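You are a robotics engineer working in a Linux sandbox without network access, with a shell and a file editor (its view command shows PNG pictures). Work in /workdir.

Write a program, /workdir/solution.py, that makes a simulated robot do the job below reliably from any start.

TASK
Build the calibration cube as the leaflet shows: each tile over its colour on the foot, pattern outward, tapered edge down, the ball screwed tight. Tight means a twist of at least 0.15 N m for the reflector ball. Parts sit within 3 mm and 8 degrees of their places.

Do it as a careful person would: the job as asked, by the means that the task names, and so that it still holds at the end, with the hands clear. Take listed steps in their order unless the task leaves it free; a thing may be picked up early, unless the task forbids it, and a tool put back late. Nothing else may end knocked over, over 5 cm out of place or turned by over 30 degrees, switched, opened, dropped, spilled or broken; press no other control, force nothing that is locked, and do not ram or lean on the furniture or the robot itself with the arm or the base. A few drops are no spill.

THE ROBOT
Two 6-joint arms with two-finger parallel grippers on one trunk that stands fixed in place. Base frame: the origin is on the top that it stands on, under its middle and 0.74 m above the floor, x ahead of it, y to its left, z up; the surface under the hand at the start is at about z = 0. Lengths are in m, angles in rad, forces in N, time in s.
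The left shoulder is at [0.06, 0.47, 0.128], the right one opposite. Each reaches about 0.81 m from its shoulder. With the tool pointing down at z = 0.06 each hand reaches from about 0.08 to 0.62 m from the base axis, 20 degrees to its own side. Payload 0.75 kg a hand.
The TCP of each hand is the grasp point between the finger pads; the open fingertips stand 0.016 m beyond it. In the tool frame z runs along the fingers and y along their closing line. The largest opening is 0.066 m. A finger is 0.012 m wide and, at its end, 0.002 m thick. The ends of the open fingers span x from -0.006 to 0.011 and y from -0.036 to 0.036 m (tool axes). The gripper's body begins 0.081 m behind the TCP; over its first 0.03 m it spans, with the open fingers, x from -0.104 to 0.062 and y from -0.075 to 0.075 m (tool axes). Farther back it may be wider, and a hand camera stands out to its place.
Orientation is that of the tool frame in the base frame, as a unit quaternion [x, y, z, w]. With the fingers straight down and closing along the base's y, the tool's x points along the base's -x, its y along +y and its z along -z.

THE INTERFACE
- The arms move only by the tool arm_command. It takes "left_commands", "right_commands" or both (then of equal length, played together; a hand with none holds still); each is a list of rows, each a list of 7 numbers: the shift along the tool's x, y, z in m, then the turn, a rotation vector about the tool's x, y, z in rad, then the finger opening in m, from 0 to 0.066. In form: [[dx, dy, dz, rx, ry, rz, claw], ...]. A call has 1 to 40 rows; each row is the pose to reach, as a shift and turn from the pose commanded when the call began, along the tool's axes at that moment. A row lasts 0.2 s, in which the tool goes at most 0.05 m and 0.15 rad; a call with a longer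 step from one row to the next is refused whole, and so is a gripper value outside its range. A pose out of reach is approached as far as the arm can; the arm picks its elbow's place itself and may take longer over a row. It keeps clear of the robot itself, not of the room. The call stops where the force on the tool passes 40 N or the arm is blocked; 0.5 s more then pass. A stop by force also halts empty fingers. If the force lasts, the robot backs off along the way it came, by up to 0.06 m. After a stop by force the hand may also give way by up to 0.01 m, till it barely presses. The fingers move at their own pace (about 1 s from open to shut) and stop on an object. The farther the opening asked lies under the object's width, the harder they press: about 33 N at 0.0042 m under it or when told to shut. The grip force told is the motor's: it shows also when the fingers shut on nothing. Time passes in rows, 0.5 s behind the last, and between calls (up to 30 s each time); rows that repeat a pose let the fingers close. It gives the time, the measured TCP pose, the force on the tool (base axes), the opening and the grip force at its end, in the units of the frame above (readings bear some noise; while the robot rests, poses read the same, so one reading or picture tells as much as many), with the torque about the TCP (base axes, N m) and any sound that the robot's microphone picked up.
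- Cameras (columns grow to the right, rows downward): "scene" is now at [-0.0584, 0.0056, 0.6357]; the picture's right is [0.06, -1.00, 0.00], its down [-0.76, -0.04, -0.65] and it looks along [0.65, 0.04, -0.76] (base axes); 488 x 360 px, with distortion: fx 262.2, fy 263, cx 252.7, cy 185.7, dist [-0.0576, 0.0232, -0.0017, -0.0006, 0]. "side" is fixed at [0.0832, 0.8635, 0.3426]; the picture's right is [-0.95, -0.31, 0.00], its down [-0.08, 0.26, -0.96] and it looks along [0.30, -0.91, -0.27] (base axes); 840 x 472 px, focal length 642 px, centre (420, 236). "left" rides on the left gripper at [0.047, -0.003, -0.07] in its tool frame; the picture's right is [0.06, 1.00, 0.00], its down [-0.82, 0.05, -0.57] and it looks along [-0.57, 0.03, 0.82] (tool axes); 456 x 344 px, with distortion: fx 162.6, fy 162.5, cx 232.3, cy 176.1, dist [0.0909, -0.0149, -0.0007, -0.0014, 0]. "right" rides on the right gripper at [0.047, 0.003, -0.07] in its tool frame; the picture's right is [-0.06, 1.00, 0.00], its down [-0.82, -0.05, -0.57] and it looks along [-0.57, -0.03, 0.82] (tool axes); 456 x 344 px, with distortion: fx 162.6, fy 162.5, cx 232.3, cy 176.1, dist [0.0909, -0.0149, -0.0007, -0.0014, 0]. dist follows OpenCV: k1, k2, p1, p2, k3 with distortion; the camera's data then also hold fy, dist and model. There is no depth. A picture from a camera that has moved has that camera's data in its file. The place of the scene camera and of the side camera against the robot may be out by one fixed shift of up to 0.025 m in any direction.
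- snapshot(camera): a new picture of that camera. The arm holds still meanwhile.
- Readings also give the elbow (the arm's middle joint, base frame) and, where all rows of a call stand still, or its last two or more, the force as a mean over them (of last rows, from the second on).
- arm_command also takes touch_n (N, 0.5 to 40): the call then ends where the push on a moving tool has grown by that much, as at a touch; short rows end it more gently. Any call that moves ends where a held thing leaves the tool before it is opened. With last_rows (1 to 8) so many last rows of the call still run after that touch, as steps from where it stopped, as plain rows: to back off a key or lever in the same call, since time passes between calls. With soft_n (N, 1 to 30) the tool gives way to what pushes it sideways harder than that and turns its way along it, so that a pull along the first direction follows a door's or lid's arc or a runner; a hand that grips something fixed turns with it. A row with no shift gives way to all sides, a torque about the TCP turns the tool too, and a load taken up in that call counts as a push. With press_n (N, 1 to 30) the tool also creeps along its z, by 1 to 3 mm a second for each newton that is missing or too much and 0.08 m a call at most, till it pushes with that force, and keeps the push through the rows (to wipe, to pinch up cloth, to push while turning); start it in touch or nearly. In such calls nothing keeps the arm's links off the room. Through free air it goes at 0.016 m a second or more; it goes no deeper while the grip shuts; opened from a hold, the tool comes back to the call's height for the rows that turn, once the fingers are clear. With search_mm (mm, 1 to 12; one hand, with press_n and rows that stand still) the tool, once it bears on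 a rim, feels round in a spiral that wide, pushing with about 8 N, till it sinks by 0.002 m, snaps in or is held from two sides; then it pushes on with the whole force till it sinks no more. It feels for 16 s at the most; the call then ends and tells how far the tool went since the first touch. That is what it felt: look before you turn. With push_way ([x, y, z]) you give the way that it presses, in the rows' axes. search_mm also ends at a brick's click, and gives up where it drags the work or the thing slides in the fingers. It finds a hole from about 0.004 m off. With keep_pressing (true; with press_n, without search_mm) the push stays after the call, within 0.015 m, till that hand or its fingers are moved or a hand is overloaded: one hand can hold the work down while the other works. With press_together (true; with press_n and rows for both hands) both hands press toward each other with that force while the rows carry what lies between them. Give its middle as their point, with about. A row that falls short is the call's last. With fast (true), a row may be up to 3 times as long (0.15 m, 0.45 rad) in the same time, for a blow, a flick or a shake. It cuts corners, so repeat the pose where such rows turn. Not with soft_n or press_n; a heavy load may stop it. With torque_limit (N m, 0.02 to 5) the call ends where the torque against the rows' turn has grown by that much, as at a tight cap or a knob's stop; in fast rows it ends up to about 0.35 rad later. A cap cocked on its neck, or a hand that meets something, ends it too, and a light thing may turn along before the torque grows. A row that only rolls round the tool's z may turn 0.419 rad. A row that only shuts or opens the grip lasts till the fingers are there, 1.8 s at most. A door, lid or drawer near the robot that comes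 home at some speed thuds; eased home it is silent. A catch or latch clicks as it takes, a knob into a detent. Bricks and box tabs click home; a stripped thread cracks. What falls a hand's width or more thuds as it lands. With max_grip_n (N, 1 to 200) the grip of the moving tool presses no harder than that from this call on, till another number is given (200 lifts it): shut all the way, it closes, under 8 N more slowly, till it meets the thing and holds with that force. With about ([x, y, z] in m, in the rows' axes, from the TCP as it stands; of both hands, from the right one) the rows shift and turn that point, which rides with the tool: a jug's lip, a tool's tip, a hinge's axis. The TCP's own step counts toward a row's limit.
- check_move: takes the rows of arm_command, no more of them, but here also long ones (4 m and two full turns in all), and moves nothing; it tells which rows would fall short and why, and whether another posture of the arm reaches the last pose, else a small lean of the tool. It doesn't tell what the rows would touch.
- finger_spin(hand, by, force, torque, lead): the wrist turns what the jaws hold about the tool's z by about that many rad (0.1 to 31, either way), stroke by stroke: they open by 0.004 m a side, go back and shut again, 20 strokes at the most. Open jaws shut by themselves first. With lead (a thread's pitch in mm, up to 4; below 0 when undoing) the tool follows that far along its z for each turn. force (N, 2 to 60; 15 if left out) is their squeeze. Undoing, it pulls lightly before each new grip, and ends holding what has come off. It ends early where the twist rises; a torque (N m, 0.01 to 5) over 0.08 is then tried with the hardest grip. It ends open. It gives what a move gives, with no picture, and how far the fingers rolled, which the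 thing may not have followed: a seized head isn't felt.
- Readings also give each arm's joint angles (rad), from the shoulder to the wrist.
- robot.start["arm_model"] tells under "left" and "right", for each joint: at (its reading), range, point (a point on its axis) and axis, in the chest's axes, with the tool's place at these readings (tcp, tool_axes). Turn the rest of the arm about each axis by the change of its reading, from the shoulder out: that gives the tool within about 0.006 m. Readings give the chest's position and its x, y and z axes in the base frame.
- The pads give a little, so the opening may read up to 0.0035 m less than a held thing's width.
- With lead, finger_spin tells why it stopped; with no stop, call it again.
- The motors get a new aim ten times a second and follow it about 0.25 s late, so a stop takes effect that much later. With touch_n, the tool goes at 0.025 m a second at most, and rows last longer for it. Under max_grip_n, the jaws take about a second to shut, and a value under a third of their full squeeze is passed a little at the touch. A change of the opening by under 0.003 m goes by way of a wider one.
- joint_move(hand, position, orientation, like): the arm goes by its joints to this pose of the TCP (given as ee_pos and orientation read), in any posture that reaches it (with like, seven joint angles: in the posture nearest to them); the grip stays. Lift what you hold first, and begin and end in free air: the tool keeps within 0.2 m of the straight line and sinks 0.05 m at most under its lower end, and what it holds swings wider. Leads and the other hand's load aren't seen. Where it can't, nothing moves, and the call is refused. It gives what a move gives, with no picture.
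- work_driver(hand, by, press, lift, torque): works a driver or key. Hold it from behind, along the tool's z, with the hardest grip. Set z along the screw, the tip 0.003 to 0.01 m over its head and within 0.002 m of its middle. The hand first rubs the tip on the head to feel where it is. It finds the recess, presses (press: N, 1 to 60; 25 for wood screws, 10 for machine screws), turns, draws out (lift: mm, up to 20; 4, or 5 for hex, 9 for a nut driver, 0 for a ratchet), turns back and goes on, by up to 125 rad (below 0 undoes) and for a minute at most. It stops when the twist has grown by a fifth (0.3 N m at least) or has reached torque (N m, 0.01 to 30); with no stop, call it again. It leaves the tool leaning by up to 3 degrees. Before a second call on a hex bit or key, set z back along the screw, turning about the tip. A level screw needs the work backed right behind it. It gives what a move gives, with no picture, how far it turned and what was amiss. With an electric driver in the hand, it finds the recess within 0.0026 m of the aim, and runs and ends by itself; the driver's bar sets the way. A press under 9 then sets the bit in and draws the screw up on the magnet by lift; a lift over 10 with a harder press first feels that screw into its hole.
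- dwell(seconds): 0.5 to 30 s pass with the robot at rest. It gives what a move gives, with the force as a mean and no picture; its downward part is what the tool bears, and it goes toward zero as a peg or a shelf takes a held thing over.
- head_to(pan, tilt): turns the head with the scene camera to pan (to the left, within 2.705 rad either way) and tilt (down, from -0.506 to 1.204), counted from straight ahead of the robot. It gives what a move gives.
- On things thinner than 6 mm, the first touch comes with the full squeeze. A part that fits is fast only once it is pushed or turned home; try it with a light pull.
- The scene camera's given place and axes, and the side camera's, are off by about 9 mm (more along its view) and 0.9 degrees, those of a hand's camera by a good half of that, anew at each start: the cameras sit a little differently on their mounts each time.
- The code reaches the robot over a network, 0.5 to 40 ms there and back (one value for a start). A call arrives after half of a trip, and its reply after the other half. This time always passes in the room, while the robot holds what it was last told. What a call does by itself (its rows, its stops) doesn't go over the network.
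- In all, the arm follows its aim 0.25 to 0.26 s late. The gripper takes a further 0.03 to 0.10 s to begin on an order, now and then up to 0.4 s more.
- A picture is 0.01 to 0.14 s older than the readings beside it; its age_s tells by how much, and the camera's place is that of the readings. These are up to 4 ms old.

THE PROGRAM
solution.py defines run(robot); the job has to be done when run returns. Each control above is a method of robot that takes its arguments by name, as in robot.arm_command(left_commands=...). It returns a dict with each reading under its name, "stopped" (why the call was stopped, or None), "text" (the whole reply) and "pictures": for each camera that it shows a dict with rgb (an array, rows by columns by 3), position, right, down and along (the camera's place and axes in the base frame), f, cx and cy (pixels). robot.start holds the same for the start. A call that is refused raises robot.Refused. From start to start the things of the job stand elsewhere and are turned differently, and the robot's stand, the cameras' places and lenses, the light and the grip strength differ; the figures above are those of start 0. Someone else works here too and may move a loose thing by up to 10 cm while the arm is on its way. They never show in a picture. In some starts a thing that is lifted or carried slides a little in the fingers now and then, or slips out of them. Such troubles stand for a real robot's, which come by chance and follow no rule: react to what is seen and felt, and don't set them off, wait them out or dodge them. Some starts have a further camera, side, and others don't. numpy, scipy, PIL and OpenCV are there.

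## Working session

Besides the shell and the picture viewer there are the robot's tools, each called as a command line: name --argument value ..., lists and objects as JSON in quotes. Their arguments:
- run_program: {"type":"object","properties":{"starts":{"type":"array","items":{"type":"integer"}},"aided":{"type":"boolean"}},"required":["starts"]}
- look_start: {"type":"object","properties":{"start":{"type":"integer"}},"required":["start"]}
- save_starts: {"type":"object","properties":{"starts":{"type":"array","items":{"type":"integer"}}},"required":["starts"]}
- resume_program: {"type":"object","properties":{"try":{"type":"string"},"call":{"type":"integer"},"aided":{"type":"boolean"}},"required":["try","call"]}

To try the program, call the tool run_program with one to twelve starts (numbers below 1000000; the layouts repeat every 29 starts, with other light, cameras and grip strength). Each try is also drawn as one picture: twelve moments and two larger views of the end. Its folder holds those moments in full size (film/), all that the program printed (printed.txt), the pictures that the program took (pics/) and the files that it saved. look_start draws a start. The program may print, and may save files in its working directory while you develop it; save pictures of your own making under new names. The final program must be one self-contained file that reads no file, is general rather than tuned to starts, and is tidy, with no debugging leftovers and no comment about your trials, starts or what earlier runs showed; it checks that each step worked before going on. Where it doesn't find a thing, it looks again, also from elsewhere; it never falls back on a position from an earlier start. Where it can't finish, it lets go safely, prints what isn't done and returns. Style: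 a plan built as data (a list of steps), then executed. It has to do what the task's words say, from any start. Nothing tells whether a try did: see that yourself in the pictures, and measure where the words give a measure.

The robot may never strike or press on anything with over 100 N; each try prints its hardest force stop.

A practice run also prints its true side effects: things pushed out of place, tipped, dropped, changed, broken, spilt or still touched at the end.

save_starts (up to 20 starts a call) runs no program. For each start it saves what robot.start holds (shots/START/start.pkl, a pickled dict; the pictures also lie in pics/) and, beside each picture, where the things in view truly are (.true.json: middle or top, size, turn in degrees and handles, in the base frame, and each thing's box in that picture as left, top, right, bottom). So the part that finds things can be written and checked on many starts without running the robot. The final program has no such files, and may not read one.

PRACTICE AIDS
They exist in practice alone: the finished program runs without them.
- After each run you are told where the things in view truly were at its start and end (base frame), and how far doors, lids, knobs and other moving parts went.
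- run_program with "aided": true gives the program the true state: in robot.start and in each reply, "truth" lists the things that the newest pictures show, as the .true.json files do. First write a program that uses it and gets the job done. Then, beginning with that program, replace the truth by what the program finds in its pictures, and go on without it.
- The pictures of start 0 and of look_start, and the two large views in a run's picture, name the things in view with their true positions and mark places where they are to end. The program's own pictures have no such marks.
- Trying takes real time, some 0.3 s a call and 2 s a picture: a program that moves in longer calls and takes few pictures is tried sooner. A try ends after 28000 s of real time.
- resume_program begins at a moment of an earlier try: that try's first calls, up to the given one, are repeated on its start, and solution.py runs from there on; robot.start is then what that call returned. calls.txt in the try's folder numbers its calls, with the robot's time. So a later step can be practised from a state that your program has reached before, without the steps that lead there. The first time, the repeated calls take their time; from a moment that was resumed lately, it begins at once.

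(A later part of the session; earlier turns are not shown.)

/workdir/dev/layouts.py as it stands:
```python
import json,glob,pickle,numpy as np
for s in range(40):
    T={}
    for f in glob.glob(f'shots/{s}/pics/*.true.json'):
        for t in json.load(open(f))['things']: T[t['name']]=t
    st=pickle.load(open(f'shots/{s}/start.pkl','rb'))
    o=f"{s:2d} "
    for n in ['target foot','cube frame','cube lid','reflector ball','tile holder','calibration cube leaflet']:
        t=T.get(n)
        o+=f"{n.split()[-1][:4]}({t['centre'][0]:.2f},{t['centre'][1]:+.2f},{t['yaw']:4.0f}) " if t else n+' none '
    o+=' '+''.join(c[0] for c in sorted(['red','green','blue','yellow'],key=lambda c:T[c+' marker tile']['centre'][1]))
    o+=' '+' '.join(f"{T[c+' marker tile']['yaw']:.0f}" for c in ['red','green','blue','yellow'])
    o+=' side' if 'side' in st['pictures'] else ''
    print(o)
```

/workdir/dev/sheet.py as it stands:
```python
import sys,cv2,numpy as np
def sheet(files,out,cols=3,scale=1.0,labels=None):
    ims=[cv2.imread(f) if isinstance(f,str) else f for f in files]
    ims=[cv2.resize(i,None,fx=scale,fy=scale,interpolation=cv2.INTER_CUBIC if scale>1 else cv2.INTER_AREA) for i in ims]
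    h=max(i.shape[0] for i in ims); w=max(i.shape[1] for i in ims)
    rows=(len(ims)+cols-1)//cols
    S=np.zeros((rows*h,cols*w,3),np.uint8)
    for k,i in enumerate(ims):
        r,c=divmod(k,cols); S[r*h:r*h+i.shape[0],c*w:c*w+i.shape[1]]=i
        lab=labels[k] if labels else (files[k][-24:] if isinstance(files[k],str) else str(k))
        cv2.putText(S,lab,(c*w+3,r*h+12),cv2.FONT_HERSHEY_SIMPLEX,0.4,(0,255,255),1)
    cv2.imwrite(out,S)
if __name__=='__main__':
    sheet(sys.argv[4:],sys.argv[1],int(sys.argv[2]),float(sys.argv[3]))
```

```bash
cd /workdir; grep -v "^left_\|^right_\|^chest\|^head\|^clock" runs/010_start2/printed.txt | sed -n 1,260p | cut -c1-420 | awk 'NR<75 || NR>140'
```

```text
   fit s000_look_left ['130/130'] [ 1.29 -1.47  4.29 -0.08  0.11 -0.27] 0.0s
   fit s001_look_left ['350/350'] [-5.08  3.43 -0.39 -1.86 -1.79 -0.74] [0. 0. 0. 0. 0. 0.] [0. 0. 0. 0. 0. 0.] 0.4s
   fit s002_look_left ['336/336'] [-0.27  0.33  0.28  0.41  0.4  -0.03] [0. 0. 0. 0. 0. 0.] [0. 0. 0. 0. 0. 0.] 0.4s
   fit s003_look_left ['220/220'] [ 1.44 -0.12 -0.12  0.49 -0.24  0.1 ] [0. 0. 0. 0. 0. 0.] [0. 0. 0. 0. 0. 0.] 0.3s
   fit s004_look_right ['110/110'] [ 4.04  1.25 -5.92  0.06 -0.36 -0.37] 0.0s
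   fit s005_look_right ['331/331'] [-4.18 -1.47  1.52  1.71 -1.28 -1.12] [0. 0. 0. 0. 0. 0.] [0. 0. 0. 0. 0. 0.] 0.4s
   fit s006_look_right ['313/313'] [-0.66  0.38 -0.08 -0.    0.26  0.04] [0. 0. 0. 0. 0. 0.] [0. 0. 0. 0. 0. 0.] 0.4s
   fit s007_look_right ['215/215'] [ 0.55 -1.46 -0.13 -0.55 -0.04 -0.1 ] [0. 0. 0. 0. 0. 0.] [0. 0. 0. 0. 0. 0.] 0.5s
   fit s008_look_left ['212/217'] [-0.79  1.11 -0.04  0.08  0.02 -0.17] 0.2s
   fit s009_look_left ['269/277'] [ 0.37  0.36  0.27  0.09 -0.02 -0.04] 0.2s
   fit s010_look_left ['351/360'] [ 0.05 -0.3   0.08 -0.09 -0.01  0.29] 0.2s
at [-1.47 -0.83 -1.74  0.29 -0.19  0.31]
at [-0.49 -0.5  -0.29 -0.01 -0.    0.17]
width 0.0583
   fit s011_frame_left ['210/210', '305/318'] [-0.49  0.06  0.68  0.12 -0.02  0.04] [-0.29 -0.48  0.32  0.02 -0.08 -0.06] [0. 0. 0. 0. 0. 0.] 0.6s
align [ 0.3  -2.06 -5.17  0.3   0.15  0.07] hold [-23.6    0.1   26.73] cube frame: [0.238, -0.025, 0.17] yaw -180.0 tilt 0 z [0.141, 0.198]
   fit s012_frame_left ['207/207', '306/318'] [-0.35  0.09  0.08  0.16  0.1   0.03] [ 0.01 -0.02  0.   -0.01 -0.01 -0.01] [0. 0. 0. 0. 0. 0.] 0.5s
align [ 0.91  0.02  0.24 -0.08 -0.03 -0.16] hold [-23.59   0.09  26.73] cube frame: [0.239, -0.022, 0.176] yaw 180.0 tilt 0 z [0.147, 0.204]
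   fit s013_frame_left ['256/260', '265/280'] [-0.83 -0.04 -0.13  0.13  0.31  0.1 ] [-0.05 -0.    0.08 -0.06 -0.06 -0.01] [0. 0. 0. 0. 0. 0.] 0.5s
align [-1.14 -0.09 -1.3   0.11  0.11 -0.29] hold [-23.67   0.12  26.78] cube frame: [0.237, -0.022, 0.101] yaw 180.0 tilt 0 z [0.073, 0.129]
   fit s014_frame_left ['253/256', '274/281'] [-0.13 -0.42  0.2   0.05  0.19  0.1 ] [-0.01  0.    0.01  0.01  0.    0.  ] [0. 0. 0. 0. 0. 0.] 0.6s
align [-0.87 -0.05 -0.53  0.33 -0.03  0.01] hold [-23.68   0.11  26.79] cube frame: [0.237, -0.022, 0.102] yaw -180.0 tilt 0 z [0.074, 0.131]
   fit s015_frame_left ['258/260', '263/271'] [-0.63  0.08 -0.43 -0.15  0.24  0.07] [-0.03  0.01  0.05  0.01  0.01 -0.  ] [0. 0. 0. 0. 0. 0.] 0.5s
align [ 0.08 -0.02 -2.18  0.39  0.12  0.05] hold [-23.7    0.12  26.84] cube frame: [0.238, -0.022, 0.1] yaw -180.0 tilt 0 z [0.072, 0.129]
   fit s016_frame_left ['261/265', '259/269'] [-0.01 -0.26 -0.02  0.04  0.11  0.09] [-0.01  0.01  0.01  0.    0.02  0.01] [0. 0. 0. 0. 0. 0.] 0.6s
lower 5 None read [ 0.27  0.2   6.53 -0.02 -0.11  0.24] seen [ 0.04  0.21  6.5   0.03 -0.1   0.2 ] F [-1.1, 3.1, -3.5] cube frame: [0.238, -0.022, 0.095] yaw -180.0 tilt 0 z [0.066, 0.123] None []
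   fit s017_frame_left ['274/279', '258/266'] [ 0.07  0.27 -0.1   0.01  0.02  0.06] [-0.   -0.01  0.01 -0.06  0.02 -0.04] [0. 0. 0. 0. 0. 0.] 0.6s
lower 0 None read [-0.51 -0.28  0.11  0.02 -0.09  0.16] seen [-0.26 -0.21  0.18  0.05 -0.15  0.18] F [0.2, 1.4, -1.2] cube frame: [0.238, -0.022, 0.088] yaw -180.0 tilt 0 z [0.06, 0.117] None []
   fit s018_frame_left ['280/284', '258/267'] [ 0.1   0.07 -0.04  0.01 -0.   -0.04] [ 0.01 -0.01  0.01  0.    0.04  0.02] [0. 0. 0. 0. 0. 0.] 0.5s
lower -8 None read [ 0.06 -0.54  0.07 -0.43 -0.13 -0.16] seen [ 0.11 -0.43  0.07 -0.39 -0.12 -0.16] F [0.2, -1.3, 6.8] cube frame: [0.238, -0.022, 0.088] yaw 180.0 tilt 1 z [0.06, 0.117] None []
43]
left joints allow a turn about the tool's z of: [2.618, -3.316]
   fit s019_look_left ['250/250', '150/151'] [ 1.01  0.05  0.37 -0.1  -0.23 -0.1 ] [0. 0. 0. 0. 0. 0.] [ 0.34  0.01  0.14 -0.16  0.08  0.16] 0.5s
frame [ 0.34  0.01 60.14 -0.16  0.08  0.16] cube frame: [0.238, -0.022, 0.088] yaw -180.0 tilt 0 z [0.06, 0.116]
===== green
   fit s020_look_right ['52/54'] [-1.84  1.47  0.03  0.14  0.27 -0.46] 0.2s
   fit s021_look_right ['88/93'] [-0.46  0.65 -0.43  0.11  0.25  0.11] 0.1s
   fit s022_look_right ['157/166'] [ 0.76 -0.53  0.67 -0.07 -0.43  0.07] 0.1s
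at [ 0.13 -0.38  0.83  0.11 -0.39 -0.26]
at [-1.01  1.32 -0.42 -0.26 -0.21 -0.13]
width 0.0423
   fit s023_green_right ['194/194', '171/171', '78/78'] [-0.95  0.62 -0.45 -0.13  0.15 -0.02] [-0.25  1.31 -0.1  -0.13 -0.23 -0.2 ] [ 0.2  -0.23  0.19  0.19 -0.   -0.16] 0.5s
   fit s024_green_right ['195/195', '163/163', '103/103'] [ 0.13  0.27  0.52 -0.05  0.09  0.04] [ 0.06  0.01 -0.03 -0.03  0.31  0.03] [-0.03 -0.09 -0.12  0.03 -0.13 -0.05] 0.5s
align [ 0.75 -0.68 -2.21 -0.76  0.35 -0.06] hold [ 0.91 -0.04 30.27] green marker tile: [0.239, -0.047, 0.144] yaw 0.0 tilt 1 z [0.119, 0.169]
   fit s025_green_right ['199/199', '158/158', '111/111'] [ 0.32 -0.03  0.46 -0.02 -0.12  0.07] [-0.01  0.   -0.01  0.01 -0.09  0.03] [ 0.11 -0.09  0.24  0.11  0.   -0.07] 0.6s
align [ 0.22  0.72 -3.65 -0.28  0.19  0.13] hold [ 0.85 -0.04 30.26] green marker tile: [0.239, -0.046, 0.142] yaw 0.0 tilt 0 z [0.117, 0.167]
   fit s026_green_right ['191/191', '160/160', '100/100'] [-0.52  0.24 -0.43  0.02  0.02  0.02] [-0.03 -0.    0.07  0.07  0.01  0.01] [-0.23  0.16 -0.05 -0.03  0.11  0.17] 0.5s
align [-0.66 -0.8  -0.22 -0.25 -0.01 -0.22] hold [ 0.82 -0.08 30.33] green marker tile: [0.238, -0.048, 0.146] yaw 0.0 tilt 0 z [0.121, 0.171]
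   fit s027_green_right ['196/196', '159/159', '102/102'] [ 0.23 -0.2  -0.07  0.   -0.02  0.01] [-0.    0.01 -0.    0.01 -0.    0.03] [ 0.03 -0.07  0.14  0.03  0.09 -0.  ] 0.6s
align [-0.02 -0.05 -1.61 -0.19 -0.02 -0.09] hold [ 0.82 -0.08 30.33] green marker tile: [0.238, -0.047, 0.145] yaw 0.0 tilt 0 z [0.12, 0.17]
   fit s028_green_right ['205/205', '159/160', '106/106'] [-0.85  0.04  0.05  0.    0.5   0.07] [ 0.01 -0.01 -0.07  0.01 -0.07  0.  ] [ 0.15  0.43  0.01  1.25 -0.08 -0.25] 0.4s
lower 45 None read [ 0.93  0.57 49.66  0.62 -0.17 -0.3 ] seen [ 0.9   1.13 49.66  0.55 -0.16 -0.31] F [-0.1, -0.5, 4.1] green marker tile: [0.239, -0.047, 0.141] yaw 0.0 tilt 1 z [0.116, 0.166] None []
   fit s029_green_right ['215/215', '164/165', '102/102'] [ 0.31 -0.15 -0.25 -0.03  0.16 -0.03] [-0.    0.    0.06 -0.15  0.53 -0.02] [-0.08  0.31 -0.02  0.01 -0.15  0.47] 0.5s
lower 35 None read [ 0.97  2.88 49.58  1.77 -0.56 -0.28] seen [ 1.    2.31 49.7   1.2  -0.4  -0.25] F [0.5, 1.9, 15.4] green marker tile: [0.239, -0.046, 0.141] yaw 0.0 tilt 1 z [0.116, 0.166] None []
   fit s030_green_right ['175/207', '106/208', '17/124'] [-1.22 -0.07  0.04 -0.05  0.55  0.01] [-0.06  0.04 -4.25 -2.98  9.6  -2.13] [-0.08 -1.07 -0.98  0.04  0.08 -4.94] 0.5s
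lower 25 None read [ 1.79 -2.26 30.08  0.23 -0.22 -0.32] seen [ 0.32 -6.51 34.84 -9.51  2.77  1.89] F [1.0, -2.3, 3.6] green marker tile: [0.24, -0.056, 0.125] yaw 0.0 tilt 39 z [0.104, 0.145] None []
nts allow a turn about the tool's z of: [3.316, -2.618]
heard: thud
   fit s031_look_right ['193/221', '39/149'] [-0.06  1.14  0.05  0.39  0.13  0.03] [0. 0. 0. 0. 0. 0.] [ 0.73 -0.77 -0.46  0.05  0.13  4.56] 0.5s
cube frame: [0.238, -0.036, 0.091] yaw -179.0 tilt 25 z [0.053, 0.129]; green marker tile: [0.269, -0.165, 0.002] yaw -169.0 tilt 90 z [0.0, 0.004]
===== red
   fit s032_look_right ['52/53'] [ 0.82 -0.27  0.72 -0.02 -0.01  0.51] 0.2s
   fit s033_look_right ['87/90'] [-0.12 -0.11 -0.18  0.23  0.18 -0.11] 0.1s
   fit s034_look_right ['160/167'] [ 0.18 -0.42  0.41  0.04 -0.29 -0.13] 0.1s
at [ 0.94  1.11  0.84 -0.41 -0.41 -0.03]
at [ 0.1   0.8  -0.17 -0.35 -0.05 -0.14]
width 0.0423
   fit s035_red_right ['184/189', '168/170', '42/70'] [-0.79 -0.34 -0.4  -0.07 -0.08 -0.11] [0.15 0.96 0.23 0.01 0.1  0.53] [ 0.07 -0.4   0.06  0.01 -0.1  -3.48] 0.6s
   fit s036_red_right ['177/182', '145/165', '37/91'] [-0.7  -0.32  0.2  -0.25  0.03 -0.01] [ 0.04  0.02 -0.09  0.1   0.06 -0.  ] [-0.05 -0.25  0.09  0.02 -0.03  1.03] 0.4s
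align [-11.51   4.98   3.7    0.4    0.28   0.07] hold [ 0.18 -0.16 30.32] red marker tile: [0.203, -0.02, 0.148] yaw -92.0 tilt 3 z [0.123, 0.174]
   fit s037_red_right ['209/212', '145/166', '47/102'] [ 0.44 -1.39 -0.01 -0.62 -0.24  0.03] [-0.01 -0.    0.1  -0.04  0.15 -0.06] [ 0.09  0.14 -0.3  -0.17 -0.13  1.74] 0.6s
align [ 5.94 -2.91 -5.26 -0.5   0.15 -2.41] hold [ 0.24 -0.15 30.43] red marker tile: [0.221, -0.027, 0.139] yaw -93.0 tilt 1 z [0.114, 0.165]
   fit s038_red_right ['206/210', '140/159', '48/108'] [-0.1   0.09  0.16 -0.25 -0.07  0.08] [-0.   -0.    0.01  0.02  0.04  0.03] [-0.15  0.06 -0.17  0.06 -0.01  0.05] 0.6s
align [ 4.65 -1.95 -4.57 -0.76 -0.18 -0.23] hold [ 0.26 -0.16 30.44] red marker tile: [0.219, -0.026, 0.14] yaw -91.0 tilt 1 z [0.115, 0.165]
   fit s070_blue_right ['208/216', '146/155', '14/141'] [-0.92  0.08  0.09 -0.08  0.2   0.04] [-0.05  0.    0.07  0.08 -0.09  0.06] [-0.09  0.    0.23  0.04 -0.08  1.78] 0.5s
lower 25 None read [ 1.88  0.01 24.52  0.   -0.06 -0.29] seen [ 1.08 -0.06 24.35  0.05  0.   -0.34] F [2.1, -0.6, -1.8] blue marker tile: [0.262, -0.024, 0.115] yaw 93.0 tilt 2 z [0.09, 0.141] None []
1]
right joints allow a turn about the tool's z of: [5.061, -1.047]
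   fit s071_look_right ['202/213', '18/160'] [0.2  0.47 0.07 0.17 0.06 0.15] [0. 0. 0. 0. 0. 0.] [ 0.15  0.06 -0.85  0.17 -0.16 -0.49] 0.5s
cube frame: [0.233, -0.037, 0.091] yaw -175.0 tilt 30 z [0.047, 0.135]; blue marker tile: [0.227, 0.083, 0.002] yaw 142.0 tilt 90 z [0.0, 0.004]
===== lid
   fit s072_look_left ['126/126'] [-0.15 -1.01 -0.9   0.19  0.55  0.32] 0.2s
   fit s073_look_left ['131/131'] [ 0.11 -0.04  0.25 -0.29  0.17  0.07] 0.1s
   fit s074_look_left ['155/155'] [ 0.48  0.03 -0.29  0.18 -0.34 -0.12] 0.1s
at [-1.07 -0.1  -1.26  0.56 -0.04 -0.28]
at [ 0.12 -0.28 -0.41  0.11  0.07 -0.03]
width 0.0211
   fit s075_lid_left ['191/191', '71/90', '10/70'] [ 2.02 -0.46 -0.69 -0.13 -0.83 -0.06] [-0.07 -0.13  0.75 -0.11 -0.01  4.39] [ 0.13 -0.92  0.25  0.14  0.05  4.21] 0.6s
align [-0.05  1.72 -4.73  0.58 -0.17 -8.44] hold [-0.92  0.07 13.88] cube lid: [0.236, -0.027, 0.148] yaw -179.0 tilt 3 z [0.136, 0.16]
   fit s076_lid_left ['193/194', '80/115', '19/71'] [ 0.54 -0.23 -0.28 -0.04 -0.63 -0.05] [-0.03  0.06 -0.03  0.46  0.07  0.2 ] [-0.03 -0.8   0.13  0.09  0.07 -1.99] 0.6s
align [-0.96  0.79 -1.28 -0.14  0.21  1.69] hold [-0.94  0.02 13.85] cube lid: [0.235, -0.029, 0.151] yaw -171.0 tilt 3 z [0.14, 0.163]
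   fit s077_lid_left ['197/198', '74/96', '54/68'] [ 1.12  0.3  -0.11 -0.02 -0.78 -0.23] [ 0.01  0.02  0.02  0.   -0.05  0.03] [-0.06 -1.27  0.62 -0.04  0.02 -4.05] 0.5s
align [ 0.55  2.6   0.03 -0.26 -0.42  4.01] hold [-0.94  0.03 13.87] cube lid: [0.237, -0.029, 0.153] yaw -173.0 tilt 3 z [0.141, 0.165]
   fit s078_lid_left ['194/196', '79/114', '56/74'] [-0.99 -0.23 -0.29 -0.13 -0.08 -0.06] [-0.02 -0.03  0.04 -0.13  0.05 -0.01] [-0.03  0.01 -0.02  0.09  0.17  0.19] 0.5s
align [ 0.01 -1.4  -2.52  0.13 -0.44 -0.03] hold [-0.95  0.03 13.91] cube lid: [0.236, -0.032, 0.15] yaw -176.0 tilt 3 z [0.139, 0.162]
   fit s079_lid_left ['193/193', '80/110', '56/69'] [ 0.21 -0.12  0.62  0.02  0.05  0.  ] [-0.   -0.03 -0.04 -0.08  0.02 -0.  ] [-0.12 -0.21 -0.08 -0.06  0.22 -0.19] 0.4s
align [ 0.14  0.62 -1.06  0.4  -0.23  0.17] hold [-0.94  0.03 13.87] cube lid: [0.237, -0.031, 0.152] yaw -177.0 tilt 3 z [0.14, 0.163]
   fit s080_lid_left ['197/197', '80/111', '56/73'] [-1.4  -0.09  0.69  0.06 -0.16 -0.03] [-0.01  0.01  0.03  0.   -0.03  0.02] [ 0.07  0.03 -0.2  -0.01  0.13 -0.1 ] 0.5s
align [ 0.48 -0.23 -5.23  0.26 -0.12  0.21] hold [-0.96  0.04 13.9 ] cube lid: [0.237, -0.031, 0.149] yaw -177.0 tilt 3 z [0.138, 0.16]
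   fit s081_lid_left ['210/215', '33/79', '63/85'] [ 0.31  0.95 -0.8   0.23  0.15  0.05] [-0.95  0.39 -2.67 -0.73  0.73 -0.26] [-0.32 -0.33 -0.22 -0.07 -0.09 -0.95] 0.7s
align [ 0.96 -3.24 18.92 -1.18 -1.17  0.93] hold [-1.74  0.61 11.24] cube lid: [0.236, -0.032, 0.146] yaw 179.0 tilt 15 z [0.128, 0.163]
   fit s082_lid_left ['217/220', '37/95', '67/88'] [-0.02  0.04 -0.16  0.12  0.14 -0.  ] [ 0.23 -0.18 -0.37 -0.15  3.27  1.45] [-0.29 -0.24 -0.08 -0.1   0.05 -1.09] 0.4s
align [ 0.34 -2.58 19.07  1.03 -0.62 -0.82] hold [-0.88  0.43 10.95] cube lid: [0.235, -0.032, 0.146] yaw 177.0 tilt 16 z [0.129, 0.163]
   fit s083_lid_left ['208/212', '37/101', '62/98'] [ 0.46  0.64 -0.01  0.36  0.07  0.04] [ 0.16  0.28 -1.32 -0.33  0.4   0.29] [-0.51 -0.56 -0.41  0.05 -0.18 -0.64] 0.4s
align [ 1.38 -2.37 21.17 -2.21 -0.88  0.01] hold [-0.65  0.76  9.63] cube lid: [0.235, -0.032, 0.146] yaw 177.0 tilt 13 z [0.13, 0.162]
   fit s084_lid_left ['200/205', '38/103', '66/100'] [-0.4   0.12  0.    0.13  0.21  0.1 ] [ 0.36  0.14 -0.74 -0.5   1.39  0.55] [-0.35 -0.14  0.29  0.2  -0.12 -0.19] 0.6s
align [ 1.77 -2.57 21.15 -1.23 -1.11 -0.52] hold [-0.06  0.98  8.9 ] cube lid: [0.235, -0.033, 0.146] yaw 177.0 tilt 13 z [0.13, 0.162]
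   fit s085_lid_left ['178/184', '44/116', '67/114'] [-0.04  0.01  0.24  0.17  0.24  0.  ] [-0.54  0.3  -1.74  0.42 -1.59 -0.58] [-0.2  -0.01  0.03  0.03  0.01 -0.18] 0.5s
align [ 2.51 -4.87 22.37 -4.46 -0.66  0.28] hold [-0.84  1.21  7.16] cube lid: [0.235, -0.034, 0.145] yaw 176.0 tilt 14 z [0.128, 0.162]
   fit s086_lid_left ['184/190', '41/116', '70/115'] [-0.51 -0.51  0.37 -0.02  0.3   0.12] [-0.01  0.15 -0.55  0.24 -0.44 -0.1 ] [-0.17  0.09 -0.76 -0.14  0.03  0.08] 0.4s
align [ 2.2  -6.17 23.41 -3.46 -1.03 -0.09] hold [-0.89  1.33  6.61] cube lid: [0.234, -0.035, 0.145] yaw 176.0 tilt 16 z [0.127, 0.163]
   fit s087_lid_left ['169/177', '41/117', '68/117'] [-0.05  0.38 -0.22  0.05  0.12  0.09] [-0.04  0.01 -0.16  0.07  0.12  0.3 ] [-0.15  0.05 -0.61  0.09 -0.23 -0.04] 0.5s
lower 0 None read [ 1.69 -7.59 31.67 -4.26 -1.54 -0.29] seen [ 1.98 -7.57 32.01 -4.1  -1.47 -0.61] F [1.9, -6.3, 23.7] cube lid: [0.234, -0.036, 0.144] yaw 175.0 tilt 16 z [0.127, 0.162] None []
   fit s088_lid_left ['122/145', '9/101', '20/142'] [-0.75  0.05  0.47  0.1   0.28  0.03] [-3.48 -0.03  3.06 -0.3  -0.3   0.83] [-0.07  0.54 -0.38  0.11  0.01  0.65] 0.6s
lower -8 None read [ -2.36 -13.38  21.4   -5.08  -1.52  -1.27] seen [ -1.84 -17.82  18.46  -5.25  -1.88  -2.1 ] F [1.8, -10.2, 16.6] cube lid: [0.229, -0.039, 0.132] yaw 172.0 tilt 59 z [0.094, 0.17] None []
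e tool's z of: [2.793, -3.142]
stops so far: 1, the hardest at 40 N
   fit s089_look_left ['136/150', '24/69'] [-1.57  0.13  0.31  0.21  0.59 -0.07] [0. 0. 0. 0. 0. 0.] [ 0.07  1.09 -0.2  -0.11  0.06 -2.01] 0.3s
cube frame: [0.231, -0.033, 0.092] yaw 174.0 tilt 26 z [0.049, 0.135]; cube lid: [0.107, -0.128, 0.009] yaw -76.0 tilt 0 z [0.0, 0.019]
===== ball
   fit s090_look_left ['40/40'] [ 2.53  0.01  0.14  0.15 -1.26 -0.17] 0.2s
   fit s091_look_left ['55/57'] [ 0.75 -0.17  0.1   0.07 -0.28  0.04] 0.1s
   fit s092_look_left ['95/99'] [ 0.42 -0.68 -0.38  0.1  -0.16 -0.  ] 0.1s
at [ 0.85  0.01  0.2  -0.08  0.22 -0.08]
at [ 0.29 -0.05 -0.11 -0.06 -0.14  0.14]
width 0.0202
   fit s093_ball_left ['229/229', '56/69', '49/66'] [ 1.5  -0.43 -0.07  0.02 -0.16 -0.14] [ 0.37 -0.08  0.    0.28 -0.29  0.03] [-0.1  -0.34  0.24  0.11 -0.02 -5.93] 0.6s
align [ 0.21  1.46 -4.54  0.11  0.69 -0.17] hold [-3.49 -0.11  7.07] reflector ball: [0.238, -0.021, 0.157] yaw 165.0 tilt 0 z [0.137, 0.176]
   fit s094_ball_left ['229/229', '55/70', '50/66'] [ 0.13 -0.35 -0.12 -0.09 -0.14 -0.04] [ 0.23 -0.04 -0.04  0.17  0.25  0.12] [ 0.03 -0.22  0.16  0.09  0.08  0.15] 0.9s
align [-0.14  1.18 -4.39  0.87  0.58 -0.1 ] hold [-3.24 -0.18  7.04] reflector ball: [0.238, -0.022, 0.157] yaw 164.0 tilt 2 z [0.137, 0.176]
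   fit s095_ball_left ['231/231', '56/71', '51/66'] [ 0.71  0.07  0.54  0.02 -0.21 -0.  ] [ 0.07 -0.06  0.06  0.2  -0.49  0.11] [-0.23 -0.42  0.21  0.18  0.02 -0.3 ] 0.5s
align [ 0.22  1.37 -3.88 -0.08  0.54  0.11] hold [-3.22 -0.27  7.07] reflector ball: [0.238, -0.022, 0.158] yaw 164.0 tilt 0 z [0.139, 0.177]
   fit s096_ball_left ['225/230', '55/71', '50/67'] [-0.31  0.17 -0.34  0.12 -0.1   0.08] [ 0.    0.01  0.01 -0.02  0.   -0.  ] [-0.01  0.28 -0.26  0.09  0.06  0.21] 0.5s
align [-1.39 -0.99 -3.5   0.43  0.11  0.13] hold [-3.22 -0.26  7.08] reflector ball: [0.236, -0.024, 0.158] yaw 164.0 tilt 1 z [0.138, 0.177]
   fit s097_ball_left ['228/233', '56/71', '49/67'] [-0.27 -0.55  0.53 -0.13  0.04 -0.03] [ 0.03  0.01 -0.03 -0.03  0.12 -0.02] [-0.03 -0.06 -0.03  0.1   0.05  0.01] 0.6s
align [-0.85 -0.51 -0.94  0.4  -0.09 -0.  ] hold [-3.17 -0.24  7.06] reflector ball: [0.237, -0.024, 0.161] yaw 164.0 tilt 1 z [0.142, 0.18]
   fit s098_ball_left ['229/233', '57/70', '50/64'] [ 0.33  0.42 -0.63  0.02 -0.05 -0.12] [-0.07 -0.03  0.    0.07 -0.3   0.09] [-0.08 -0.04 -0.09  0.14  0.06 -0.04] 0.5s
align [-0.44 -0.55  1.11 -0.48  0.24 -0.23] hold [-3.28 -0.28  7.05] reflector ball: [0.237, -0.024, 0.162] yaw 164.0 tilt 0 z [0.143, 0.181]
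   fit s099_ball_left ['232/234', '56/70', '47/65'] [ 0.51 -1.26 -0.14 -0.05 -0.25  0.02] [0.01 0.05 0.08 0.16 0.03 0.03] [-0.18 -0.65  0.63  0.07 -0.02 -0.06] 0.5s
lower 4 None read [ 1.54  1.12  7.07 -0.17  0.06  0.38] seen [ 0.54  1.46  7.13 -0.21  0.2   0.32] F [2.5, -3.5, 8.4] reflector ball: [0.239, -0.022, 0.156] yaw 164.0 tilt 0 z [0.137, 0.175] None []
   fit s100_ball_left ['229/231', '59/71', '48/66'] [-0.08 -0.43 -0.12 -0.08 -0.01 -0.13] [-0.07  0.02  0.04  0.05  0.13 -0.1 ] [-0.05 -0.16  0.02  0.09  0.1   0.06] 0.5s
lower -4 None read [ 0.64  1.29  7.05 -0.94 -0.03  0.28] seen [ 0.32  1.16  7.1  -0.82  0.01  0.42] F [-2.2, 7.5, 3.7] reflector ball: [0.239, -0.022, 0.156] yaw 165.0 tilt 0 z [0.137, 0.175] None []
stops so far: 1, the hardest at 40 N
stopped: the force on the tool changed by as much as was asked; the commanded pose is now the measured one
fingers rolled: 2.269
strokes: 2
cube lid: [0.107, -0.128, 0.009] yaw -76.0 tilt 0 z [0.0, 0.019]; reflector ball: [0.239, -0.022, 0.156] yaw 34.0 tilt 0 z [0.137, 0.175]
stops so far: 1, the hardest at 40 N
fingers rolled: 0.0
strokes: 0
stopped: the jaws are shut, and hold nothing
cube lid: [0.107, -0.128, 0.009] yaw -76.0 tilt 0 z [0.0, 0.019]; reflector ball: [0.239, -0.022, 0.156] yaw 34.0 tilt 0 z [0.137, 0.175]
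stops so far: 1, the hardest at 40 N
fingers rolled: 0.0
strokes: 0
stopped: the jaws are shut, and hold nothing
cube lid: [0.107, -0.128, 0.009] yaw -76.0 tilt 0 z [0.0, 0.019]; reflector ball: [0.239, -0.022, 0.156] yaw 34.0 tilt 0 z [0.137, 0.175]
Traceback (most recent call last):
  File "solution.py", line 617, in run
    L.grip(0.04); L.go(shift(z=.05)@L.tool); J.park(L)
                  ~~~~^^^^^^^^^^^^^^^^^^^^^
  File "solution.py", line 480, in go
    raise Trouble(f"the {self.side} arm cannot reach {target[:3, 3].round(3)}")
<run_path>.Trouble: the left arm cannot reach [ 0.24 -0.02  0.26]
```

```bash
cd /workdir; python3 dev/layouts.py | head -29; ls runs/010_start2 | head -100; cat runs/010_start2/calls.txt | head -120 | cut -c1-160
```

```text
 0 foot(0.29,+0.08, -90) fram(0.41,+0.25, 109) lid(0.19,+0.25, 110) ball(0.29,+0.40, 178) hold(0.25,-0.21,-118) leaf(0.53,-0.04, -97)  bryg -118 -118 -118 -118 side
 1 foot(0.24,-0.07, -90) fram(0.34,+0.17, 143) lid(0.22,+0.30, -93) ball(0.16,+0.12,  57) hold(0.23,-0.34, -75) leaf(0.50,-0.13, -90)  bryg -75 -75 -75 -75 side
 2 foot(0.24,-0.02, -90) fram(0.20,+0.13,-122) lid(0.31,+0.21,-124) ball(0.06,+0.21,-106) hold(0.20,-0.28, -71) leaf(0.49,-0.15, -90)  bryg -71 -71 -71 -71 side
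 3 foot(0.29,-0.07, -90) fram(0.24,+0.26, -70) lid(0.36,+0.05,   1) ball(0.31,+0.20,-164) hold(0.25,-0.37,-116) leaf(0.55,-0.08, -89)  bryg -116 -116 -116 -116 side
 4 foot(0.34,-0.07, -90) fram(0.30,+0.11,-167) lid(0.17,+0.20, -41) ball(0.36,+0.23, 111) hold(0.30,-0.30, -95) leaf(0.59,+0.02, -91)  bryg -95 -95 -95 -95 side
 5 foot(0.34,-0.07, -90) fram(0.36,+0.23, 140) lid(0.15,-0.04,  41) ball(0.27,+0.04,  21) hold(0.25,-0.29,-116) leaf(0.54,-0.05, -88)  bryg -116 -116 -116 -116 side
 6 foot(0.29,+0.08, -90) fram(0.32,+0.30, -47) lid(0.36,-0.10, 160) ball(0.22,+0.26,  61) hold(0.22,-0.20, -62) leaf(0.55,+0.08, -89)  bryg -62 -62 -62 -62 side
 7 foot(0.29,-0.02, -90) fram(0.29,+0.18, 178) lid(0.31,-0.15,-104) ball(0.13,+0.23, 134) hold(0.23,-0.29, -93) leaf(0.55,-0.01, -89)  bryg -93 -93 -93 -93 side
 8 foot(0.34,-0.02, -90) fram(0.20,+0.06, 105) lid(0.44,+0.20, 108) ball(0.37,+0.23,-113) hold(0.29,-0.26, -62) leaf(0.56,-0.11,-101)  bryg -62 -62 -62 -62 side
 9 foot(0.24,-0.02, -90) fram(0.18,+0.26,  33) lid(0.22,+0.16,  85) ball(0.10,+0.03, 131) hold(0.25,-0.30, -97) leaf(0.48,-0.07, -95)  bryg -97 -97 -97 -97 side
10 foot(0.29,-0.07, -90) fram(0.24,+0.12,-131) lid(0.20,+0.23,   3) ball(0.35,+0.20, 107) hold(0.21,-0.33, -77) leaf(0.53,-0.11, -98)  bryg -77 -77 -77 -77 side
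11 foot(0.29,+0.03, -90) fram(0.24,+0.30, -92) lid(0.27,+0.21,-119) ball(0.35,+0.24, -70) hold(0.21,-0.23, -85) leaf(0.53,+0.13, -89)  bryg -85 -85 -85 -85 side
12 foot(0.34,+0.03, -90) fram(0.39,+0.16, -80) lid(0.37,-0.12, 102) ball(0.29,+0.17, -13) hold(0.26,-0.25, -97) leaf(0.60,+0.05, -90)  bryg -97 -97 -97 -97 side
13 foot(0.29,-0.02, -90) fram(0.25,+0.10, -19) lid(0.13,-0.01, -32) ball(0.30,+0.22,  62) hold(0.25,-0.27, -99) leaf(0.50,+0.04, -99)  bryg -99 -99 -99 -99 side
14 foot(0.19,+0.03, -90) fram(0.18,+0.24, 171) lid(-0.02,+0.15,-127) ball(0.10,+0.20,  72) hold(0.18,-0.25,-103) leaf(0.43,+0.02, -93)  bryg -103 -103 -103 -103 side
15 foot(0.24,-0.02, -90) fram(0.17,+0.15, -26) lid(0.43,+0.21, 133) ball(0.12,+0.01,  99) hold(0.26,-0.31,-106) leaf(0.46,-0.12, -98)  bryg -106 -106 -106 -106 side
16 foot(0.24,+0.08, -90) fram(0.08,+0.22,  38) lid(0.30,+0.25,-157) ball(0.21,+0.21,-125) hold(0.29,-0.17, -76) leaf(0.48,+0.08, -96)  bryg -76 -76 -76 -76 side
17 foot(0.34,-0.07, -90) fram(0.15,+0.08,  -9) lid(0.29,+0.23, 155) ball(0.36,+0.06,   3) hold(0.26,-0.31,-100) leaf(0.52,+0.04, -90)  bryg -100 -100 -100 -100 side
18 foot(0.29,-0.07, -90) fram(0.27,+0.10,  85) lid(0.37,-0.21,  18) ball(0.30,+0.04,-153) hold(0.24,-0.34, -84) leaf(0.55,-0.09, -91)  bryg -84 -84 -84 -84 side
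19 foot(0.29,+0.03, -90) fram(0.27,+0.30,-152) lid(0.14,+0.10,  92) ball(0.15,+0.19,  82) hold(0.24,-0.20, -93) leaf(0.52,+0.01, -89)  bryg -93 -93 -93 -93 side
20 foot(0.34,+0.03, -90) fram(0.32,+0.23, 168) lid(0.14,+0.06,  17) ball(0.40,+0.22, 120) hold(0.43,-0.23, -94) leaf(0.60,+0.02, -89)  bryg -94 -94 -94 -94 side
21 foot(0.19,-0.02, -90) fram(0.32,+0.22,-170) lid(0.15,+0.20,-173) ball(0.23,+0.09,-163) hold(0.17,-0.24, -62) leaf(0.44,-0.07, -85)  bryg -62 -62 -62 -62 side
22 foot(0.29,+0.03, -90) fram(0.23,+0.18,   7) lid(0.27,+0.29,  21) ball(0.41,+0.18, 174) hold(0.17,-0.22,-121) leaf(0.52,-0.08, -96)  bryg -121 -121 -121 -121 side
23 foot(0.34,-0.07, -90) fram(0.37,+0.13, 142) lid(0.26,-0.21,-138) ball(0.18,-0.02,  33) hold(0.40,-0.36, -80) leaf(0.58,-0.11, -91)  bryg -80 -80 -80 -80 side
24 foot(0.29,-0.02, -90) fram(0.10,-0.04, -96) lid(0.45,+0.24,  97) ball(0.27,+0.09, 135) hold(0.33,-0.24,-112) leaf(0.53,-0.05, -91)  bryg -112 -112 -112 -112 side
25 foot(0.24,+0.03, -90) fram(0.15,+0.19,-176) lid(0.28,+0.41, -15) ball(0.32,+0.13,-171) hold(0.26,-0.27,-108) leaf(0.48,-0.01, -86)  bryg -108 -108 -108 -108 side
26 foot(0.34,+0.03, -90) fram(0.35,+0.26,-129) lid(0.12,+0.07, -68) ball(0.46,-0.04, 148) hold(0.32,-0.26, -75) leaf(0.60,-0.02, -88)  bryg -75 -75 -75 -75 side
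27 foot(0.34,+0.03, -90) fram(0.37,+0.32, -97) lid(0.17,+0.02, 146) ball(0.25,+0.19,  39) hold(0.32,-0.26, -95) leaf(0.56,-0.04, -81)  bryg -95 -95 -95 -95 side
28 foot(0.29,+0.08, -90) fram(0.15,+0.07, 143) lid(0.25,+0.24, -54) ball(0.39,+0.37, -78) hold(0.22,-0.20, -79) leaf(0.51,+0.10, -83)  bryg -79 -79 -79 -79 side
calls.txt
film
film.png
o000_look_left.jpg
o001_look_left.jpg
o002_look_left.jpg
o003_look_left.jpg
o004_look_right.jpg
o005_look_right.jpg
o006_look_right.jpg
o007_look_right.jpg
o008_look_left.jpg
o009_look_left.jpg
o010_look_left.jpg
o011_frame_left.jpg
o012_frame_left.jpg
o013_frame_left.jpg
o014_frame_left.jpg
o015_frame_left.jpg
o016_frame_left.jpg
o017_frame_left.jpg
o018_frame_left.jpg
o019_look_left.jpg
o020_look_right.jpg
o021_look_right.jpg
o022_look_right.jpg
o023_green_right.jpg
o024_green_right.jpg
o025_green_right.jpg
o026_green_right.jpg
o027_green_right.jpg
o028_green_right.jpg
o029_green_right.jpg
o030_green_right.jpg
o031_look_right.jpg
o032_look_right.jpg
o033_look_right.jpg
o034_look_right.jpg
o035_red_right.jpg
o036_red_right.jpg
o037_red_right.jpg
o038_red_right.jpg
o039_red_right.jpg
o040_red_right.jpg
o041_red_right.jpg
o042_red_right.jpg
o043_red_right.jpg
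o044_red_right.jpg
o045_look_right.jpg
o046_look_right.jpg
o047_look_right.jpg
o048_look_right.jpg
o049_yellow_right.jpg
o050_yellow_right.jpg
o051_yellow_right.jpg
o052_yellow_right.jpg
o053_yellow_right.jpg
o054_yellow_right.jpg
o055_yellow_right.jpg
o056_yellow_right.jpg
o057_look_right.jpg
o058_look_right.jpg
o059_look_right.jpg
o060_look_right.jpg
o061_blue_right.jpg
o062_blue_right.jpg
o063_blue_right.jpg
o064_blue_right.jpg
o065_blue_right.jpg
o066_blue_right.jpg
o067_blue_right.jpg
o068_blue_right.jpg
o069_blue_right.jpg
o070_blue_right.jpg
o071_look_right.jpg
o072_look_left.jpg
o073_look_left.jpg
o074_look_left.jpg
o075_lid_left.jpg
o076_lid_left.jpg
o077_lid_left.jpg
o078_lid_left.jpg
o079_lid_left.jpg
o080_lid_left.jpg
o081_lid_left.jpg
o082_lid_left.jpg
o083_lid_left.jpg
o084_lid_left.jpg
o085_lid_left.jpg
o086_lid_left.jpg
o087_lid_left.jpg
o088_lid_left.jpg
o089_look_left.jpg
o090_look_left.jpg
o091_look_left.jpg
o092_look_left.jpg
o093_ball_left.jpg
o094_ball_left.jpg
o095_ball_left.jpg
o096_ball_left.jpg
1 4.4 s arm_command
2 7.9 s arm_command
3 10.5 s arm_command
4 10.5 s snapshot
5 13.9 s arm_command
6 14.0 s snapshot
7 18.4 s arm_command
8 18.4 s snapshot
9 21.2 s arm_command
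10 21.2 s snapshot
11 26.6 s arm_command
12 29.1 s arm_command
13 29.1 s snapshot
14 32.1 s arm_command
15 32.2 s snapshot
16 36.6 s arm_command
17 36.6 s snapshot
18 39.2 s arm_command
19 39.2 s snapshot
20 44.3 s arm_command
21 49.1 s arm_command
22 49.1 s snapshot
23 52.9 s arm_command
24 52.9 s snapshot
25 57.1 s arm_command
26 57.1 s snapshot
27 60.7 s arm_command
28 62.1 s arm_command
29 64.3 s arm_command
30 68.4 s arm_command
31 72.0 s arm_command
32 72.0 s snapshot
33 76.0 s arm_command
34 76.0 s snapshot
35 81.3 s arm_command
36 81.4 s snapshot
37 85.3 s arm_command
38 85.3 s snapshot
39 89.3 s arm_command
40 89.3 s snapshot
41 94.0 s arm_command
42 94.0 s snapshot
43 98.3 s arm_command
44 98.3 s snapshot
45 103.2 s arm_command
46 103.2 s snapshot
47 107.1 s arm_command
48 108.0 s arm_command
49 110.2 s arm_command
50 111.3 s arm_command
51 111.3 s snapshot
52 117.1 s arm_command
53 121.2 s arm_command
54 121.3 s snapshot
55 125.0 s arm_command
56 125.1 s snapshot
57 129.2 s arm_command
58 129.2 s snapshot
59 132.8 s arm_command
60 134.2 s arm_command
61 136.3 s arm_command
62 140.9 s arm_command
63 140.9 s snapshot
64 145.4 s arm_command
65 145.4 s snapshot
66 149.3 s arm_command
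67 149.3 s snapshot
68 153.3 s arm_command
69 153.3 s snapshot
70 157.2 s arm_command
71 157.2 s snapshot
72 162.0 s arm_command
73 162.0 s snapshot
74 166.8 s arm_command
75 166.8 s snapshot
76 171.7 s arm_command
77 171.7 s snapshot
78 175.6 s arm_command
79 176.6 s arm_command
80 178.7 s arm_command
81 178.7 s snapshot
82 183.4 s arm_command
83 183.4 s snapshot
84 187.2 s arm_command
85 187.2 s snapshot
86 191.7 s arm_command
87 191.7 s snapshot
88 195.2 s arm_command
89 196.6 s arm_command
90 198.8 s arm_command
91 203.1 s arm_command
92 203.1 s snapshot
93 207.7 s arm_command
94 207.7 s snapshot
95 211.5 s arm_command
96 211.5 s snapshot
97 215.5 s arm_command
98 215.5 s snapshot
99 219.5 s arm_command
100 219.5 s snapshot
101 223.5 s arm_command
102 223.5 s snapshot
103 227.5 s arm_command
104 227.5 s snapshot
105 232.3 s arm_command
106 232.3 s snapshot
107 237.1 s arm_command
108 237.1 s snapshot
109 241.9 s arm_command
110 241.9 s snapshot
111 245.8 s arm_command
112 246.8 s arm_command
113 248.5 s arm_command
114 248.5 s snapshot
115 252.5 s arm_command
116 252.5 s snapshot
117 256.3 s arm_command
118 256.3 s snapshot
119 260.8 s arm_command
120 260.8 s snapshot
```

View /workdir/start0/pics/000_scene.png

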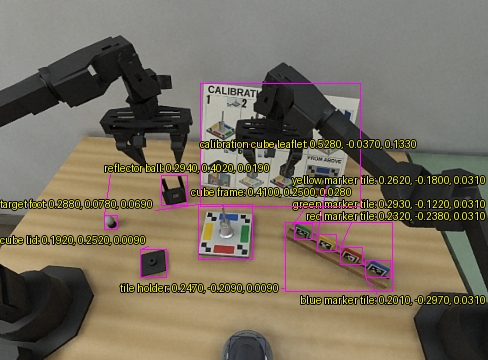

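```bash
cd /workdir; python3 dev/sheet.py view/a.png 2 0.9 runs/010_start2/o022*.jpg runs/010_start2/o027*.jpg runs/010_start2/o029*.jpg runs/010_start2/o030*.jpg; grep -v "^left_\|^right_\|^chest\|^head\|^clock" runs/010_start2/printed.txt | sed -n 75,141p | grep -v "   fit" | cut -c1-300; grep -n -B22 -A3 "fingers rolled: 2.269" runs/010_start2/printed.txt | cut -c1-200
```

```text
align [ 3.24 -0.54 -2.12 -0.27  0.04 -0.72] hold [ 0.31 -0.16 30.43] red marker tile: [0.217, -0.025, 0.142] yaw -91.0 tilt 2 z [0.117, 0.168]
align [ 1.25 -1.54 -2.73 -0.76  0.41 -0.  ] hold [ 0.37 -0.17 30.5 ] red marker tile: [0.216, -0.026, 0.142] yaw -91.0 tilt 1 z [0.116, 0.167]
align [ 1.48 -0.59 -2.28 -0.36  0.08 -0.18] hold [ 0.4  -0.16 30.48] red marker tile: [0.216, -0.026, 0.142] yaw -91.0 tilt 2 z [0.116, 0.167]
lower 45 None read [ 0.53  0.07 44.5  -0.01 -0.03 -0.11] seen [ 0.4  -0.61 44.49  0.08 -0.16 -0.09] F [0.1, 3.1, -0.9] red marker tile: [0.214, -0.025, 0.134] yaw -91.0 tilt 2 z [0.108, 0.159] None []
lower 35 None read [ 1.72  0.67 37.17  0.31 -0.27 -0.04] seen [ 1.98  0.01 36.96  0.43 -0.37  0.01] F [0.5, 2.3, 1.7] red marker tile: [0.216, -0.024, 0.126] yaw -91.0 tilt 2 z [0.1, 0.152] None []
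lower 25 None read [ 0.77  0.22 24.36 -0.02  0.1  -0.04] seen [ 0.5   0.9  24.44  0.02  0.52  0.03] F [-0.1, -0.2, -1.6] red marker tile: [0.215, -0.023, 0.114] yaw -91.0 tilt 2 z [0.088, 0.139] None []
1]
right joints allow a turn about the tool's z of: [1.745, -4.189]
cube frame: [0.233, -0.037, 0.091] yaw -178.0 tilt 29 z [0.047, 0.135]; red marker tile: [0.215, -0.038, 0.09] yaw -85.0 tilt 29 z [0.058, 0.122]
===== yellow
at [-1.65  0.91 -0.59 -0.32 -0.63  0.07]
at [ 0.45 -0.45  0.27  0.03  0.13  0.07]
width 0.0423
align [ 0.61  0.19 -2.57 -0.76 -0.03 -0.47] hold [-0.61 -0.18 36.54] yellow marker tile: [0.238, 0.001, 0.142] yaw -178.0 tilt 1 z [0.117, 0.167]
align [ 0.51  0.14 -3.9  -0.59  0.06 -0.32] hold [-0.56 -0.19 36.6 ] yellow marker tile: [0.238, 0.001, 0.141] yaw -178.0 tilt 1 z [0.115, 0.166]
align [ 0.68  0.71 -2.84 -0.69 -0.07  0.03] hold [-0.58 -0.17 36.47] yellow marker tile: [0.238, 0.001, 0.142] yaw -178.0 tilt 1 z [0.117, 0.167]
align [-0.04  0.29 -2.44 -0.19 -0.12  0.86] hold [-0.52 -0.15 36.43] yellow marker tile: [0.238, 0.0, 0.143] yaw -178.0 tilt 2 z [0.118, 0.168]
lower 45 None read [-0.32 -0.15 44.57 -0.1  -0.2   0.27] seen [-0.04 -0.66 44.62 -0.05 -0.25  0.2 ] F [1.6, 3.4, -0.2] yellow marker tile: [0.238, 0.0, 0.135] yaw -179.0 tilt 2 z [0.11, 0.16] None []
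lower 35 None read [ 0.42  0.48 32.87  0.02  0.17  0.28] seen [ 0.42  0.76 32.86  0.09  0.15  0.35] F [2.3, 7.1, 1.4] yellow marker tile: [0.239, 0.001, 0.123] yaw -179.0 tilt 2 z [0.098, 0.148] None []
lower 25 None read [-0.12  0.59 23.07  0.02  0.07  0.25] seen [-0.04  0.7  23.24  0.12 -0.05  0.28] F [0.7, 2.6, 1.2] yellow marker tile: [0.238, 0.001, 0.114] yaw -179.0 tilt 2 z [0.088, 0.139] None []
61]
right joints allow a turn about the tool's z of: [0.175, -5.76]
cube frame: [0.233, -0.036, 0.091] yaw 179.0 tilt 29 z [0.048, 0.135]; yellow marker tile: [0.163, 0.078, 0.002] yaw -55.0 tilt 90 z [0.0, 0.004]
===== blue
at [-0.61  1.36  0.82 -0.58 -0.16 -0.13]
at [ 0.74  0.38 -0.23 -0.4   0.22 -0.12]
width 0.0423
align [ 0.57  1.62 -6.44 -1.01 -0.15  0.55] hold [-0.9  -0.24 30.48] blue marker tile: [0.262, -0.023, 0.138] yaw 91.0 tilt 2 z [0.113, 0.164]
align [ 0.52 -2.05 -3.88 -0.58 -0.24  0.01] hold [-0.8  -0.24 30.5 ] blue marker tile: [0.262, -0.026, 0.141] yaw 90.0 tilt 2 z [0.115, 0.166]
align [ 0.56 -0.56 -3.04 -0.01  0.21 -0.44] hold [-0.94 -0.25 30.5 ] blue marker tile: [0.263, -0.024, 0.142] yaw 90.0 tilt 2 z [0.116, 0.167]
align [ 1.03 -1.07 -1.39  0.04  0.1  -1.02] hold [-0.91 -0.25 30.49] blue marker tile: [0.262, -0.025, 0.144] yaw 91.0 tilt 2 z [0.118, 0.169]
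align [ 0.36 -0.22 -0.06 -0.03  0.44 -0.91] hold [-0.89 -0.22 30.38] blue marker tile: [0.261, -0.024, 0.145] yaw 91.0 tilt 2 z [0.12, 0.17]
align [ 0.27 -1.15 -1.19 -0.32  0.13 -0.64] hold [-0.84 -0.23 30.41] blue marker tile: [0.261, -0.025, 0.144] yaw 92.0 tilt 2 z [0.119, 0.17]
lower 45 None read [-1.17 -1.06 43.4  -0.21  0.14 -0.11] seen [-1.55 -1.17 43.2  -0.23  0.01 -0.15] F [0.4, -0.7, -1.0] blue marker tile: [0.259, -0.025, 0.134] yaw 93.0 tilt 2 z [0.109, 0.159] None []
lower 35 None read [-0.13 -0.7  35.47 -0.01  0.03  0.02] seen [ 0.16 -0.64 35.55 -0.12 -0.19  0.1 ] F [-0.7, -2.5, -1.5] blue marker tile: [0.261, -0.024, 0.126] yaw 93.0 tilt 2 z [0.101, 0.152] None []
227-clock: 582.3
228-left_ee_pos: [0.2324, -0.0265, 0.2045]
229-left_orientation: [0.867, 0.498, -0.007, 0.005]
230-left_wrist_force: [2.2, -8.8, 2.9]
231-left_torque: [0.14, 0.0, -0.01]
232-left_width: 0.066
233-left_gripper_force: 0.0
234-left_joint angles: [1.232, 0.672, 0.0, 0.634, 0.012, 1.824, -0.866]
235-left_elbow: [0.1378, 0.2497, 0.3261]
236-right_ee_pos: [0.3177, -0.4999, 0.2383]
237-right_orientation: [0.011, 0.999, 0.03, 0.012]
238-right_wrist_force: [0.4, 0.3, -0.1]
239-right_torque: [-0.01, 0.0, 0.0]
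240-right_width: 0.0534
241-right_gripper_force: 0.0
242-right_joint angles: [-0.164, -0.34, 0.0, 1.887, 0.063, 1.58, -0.143]
243-right_elbow: [0.0169, -0.463, 0.4309]
244-chest position: [-0.0, 0.0001, 0.128]
245-chest axes: [[1.0, 0.0, 0.0], [0.0, 1.0, 0.0], [0.0, 0.0, 1.0]]
246-head pan, tilt: [-0.34, 1.058]
247-stops so far: 1, the hardest at 40 N
248-stopped: the force on the tool changed by as much as was asked; the commanded pose is now the measured one
249:fingers rolled: 2.269
250-strokes: 2
251-cube lid: [0.107, -0.128, 0.009] yaw -76.0 tilt 0 z [0.0, 0.019]; reflector ball: [0.239, -0.022, 0.156] yaw 34.0 tilt 0 z [0.137, 0.175]
252-clock: 585.9
```

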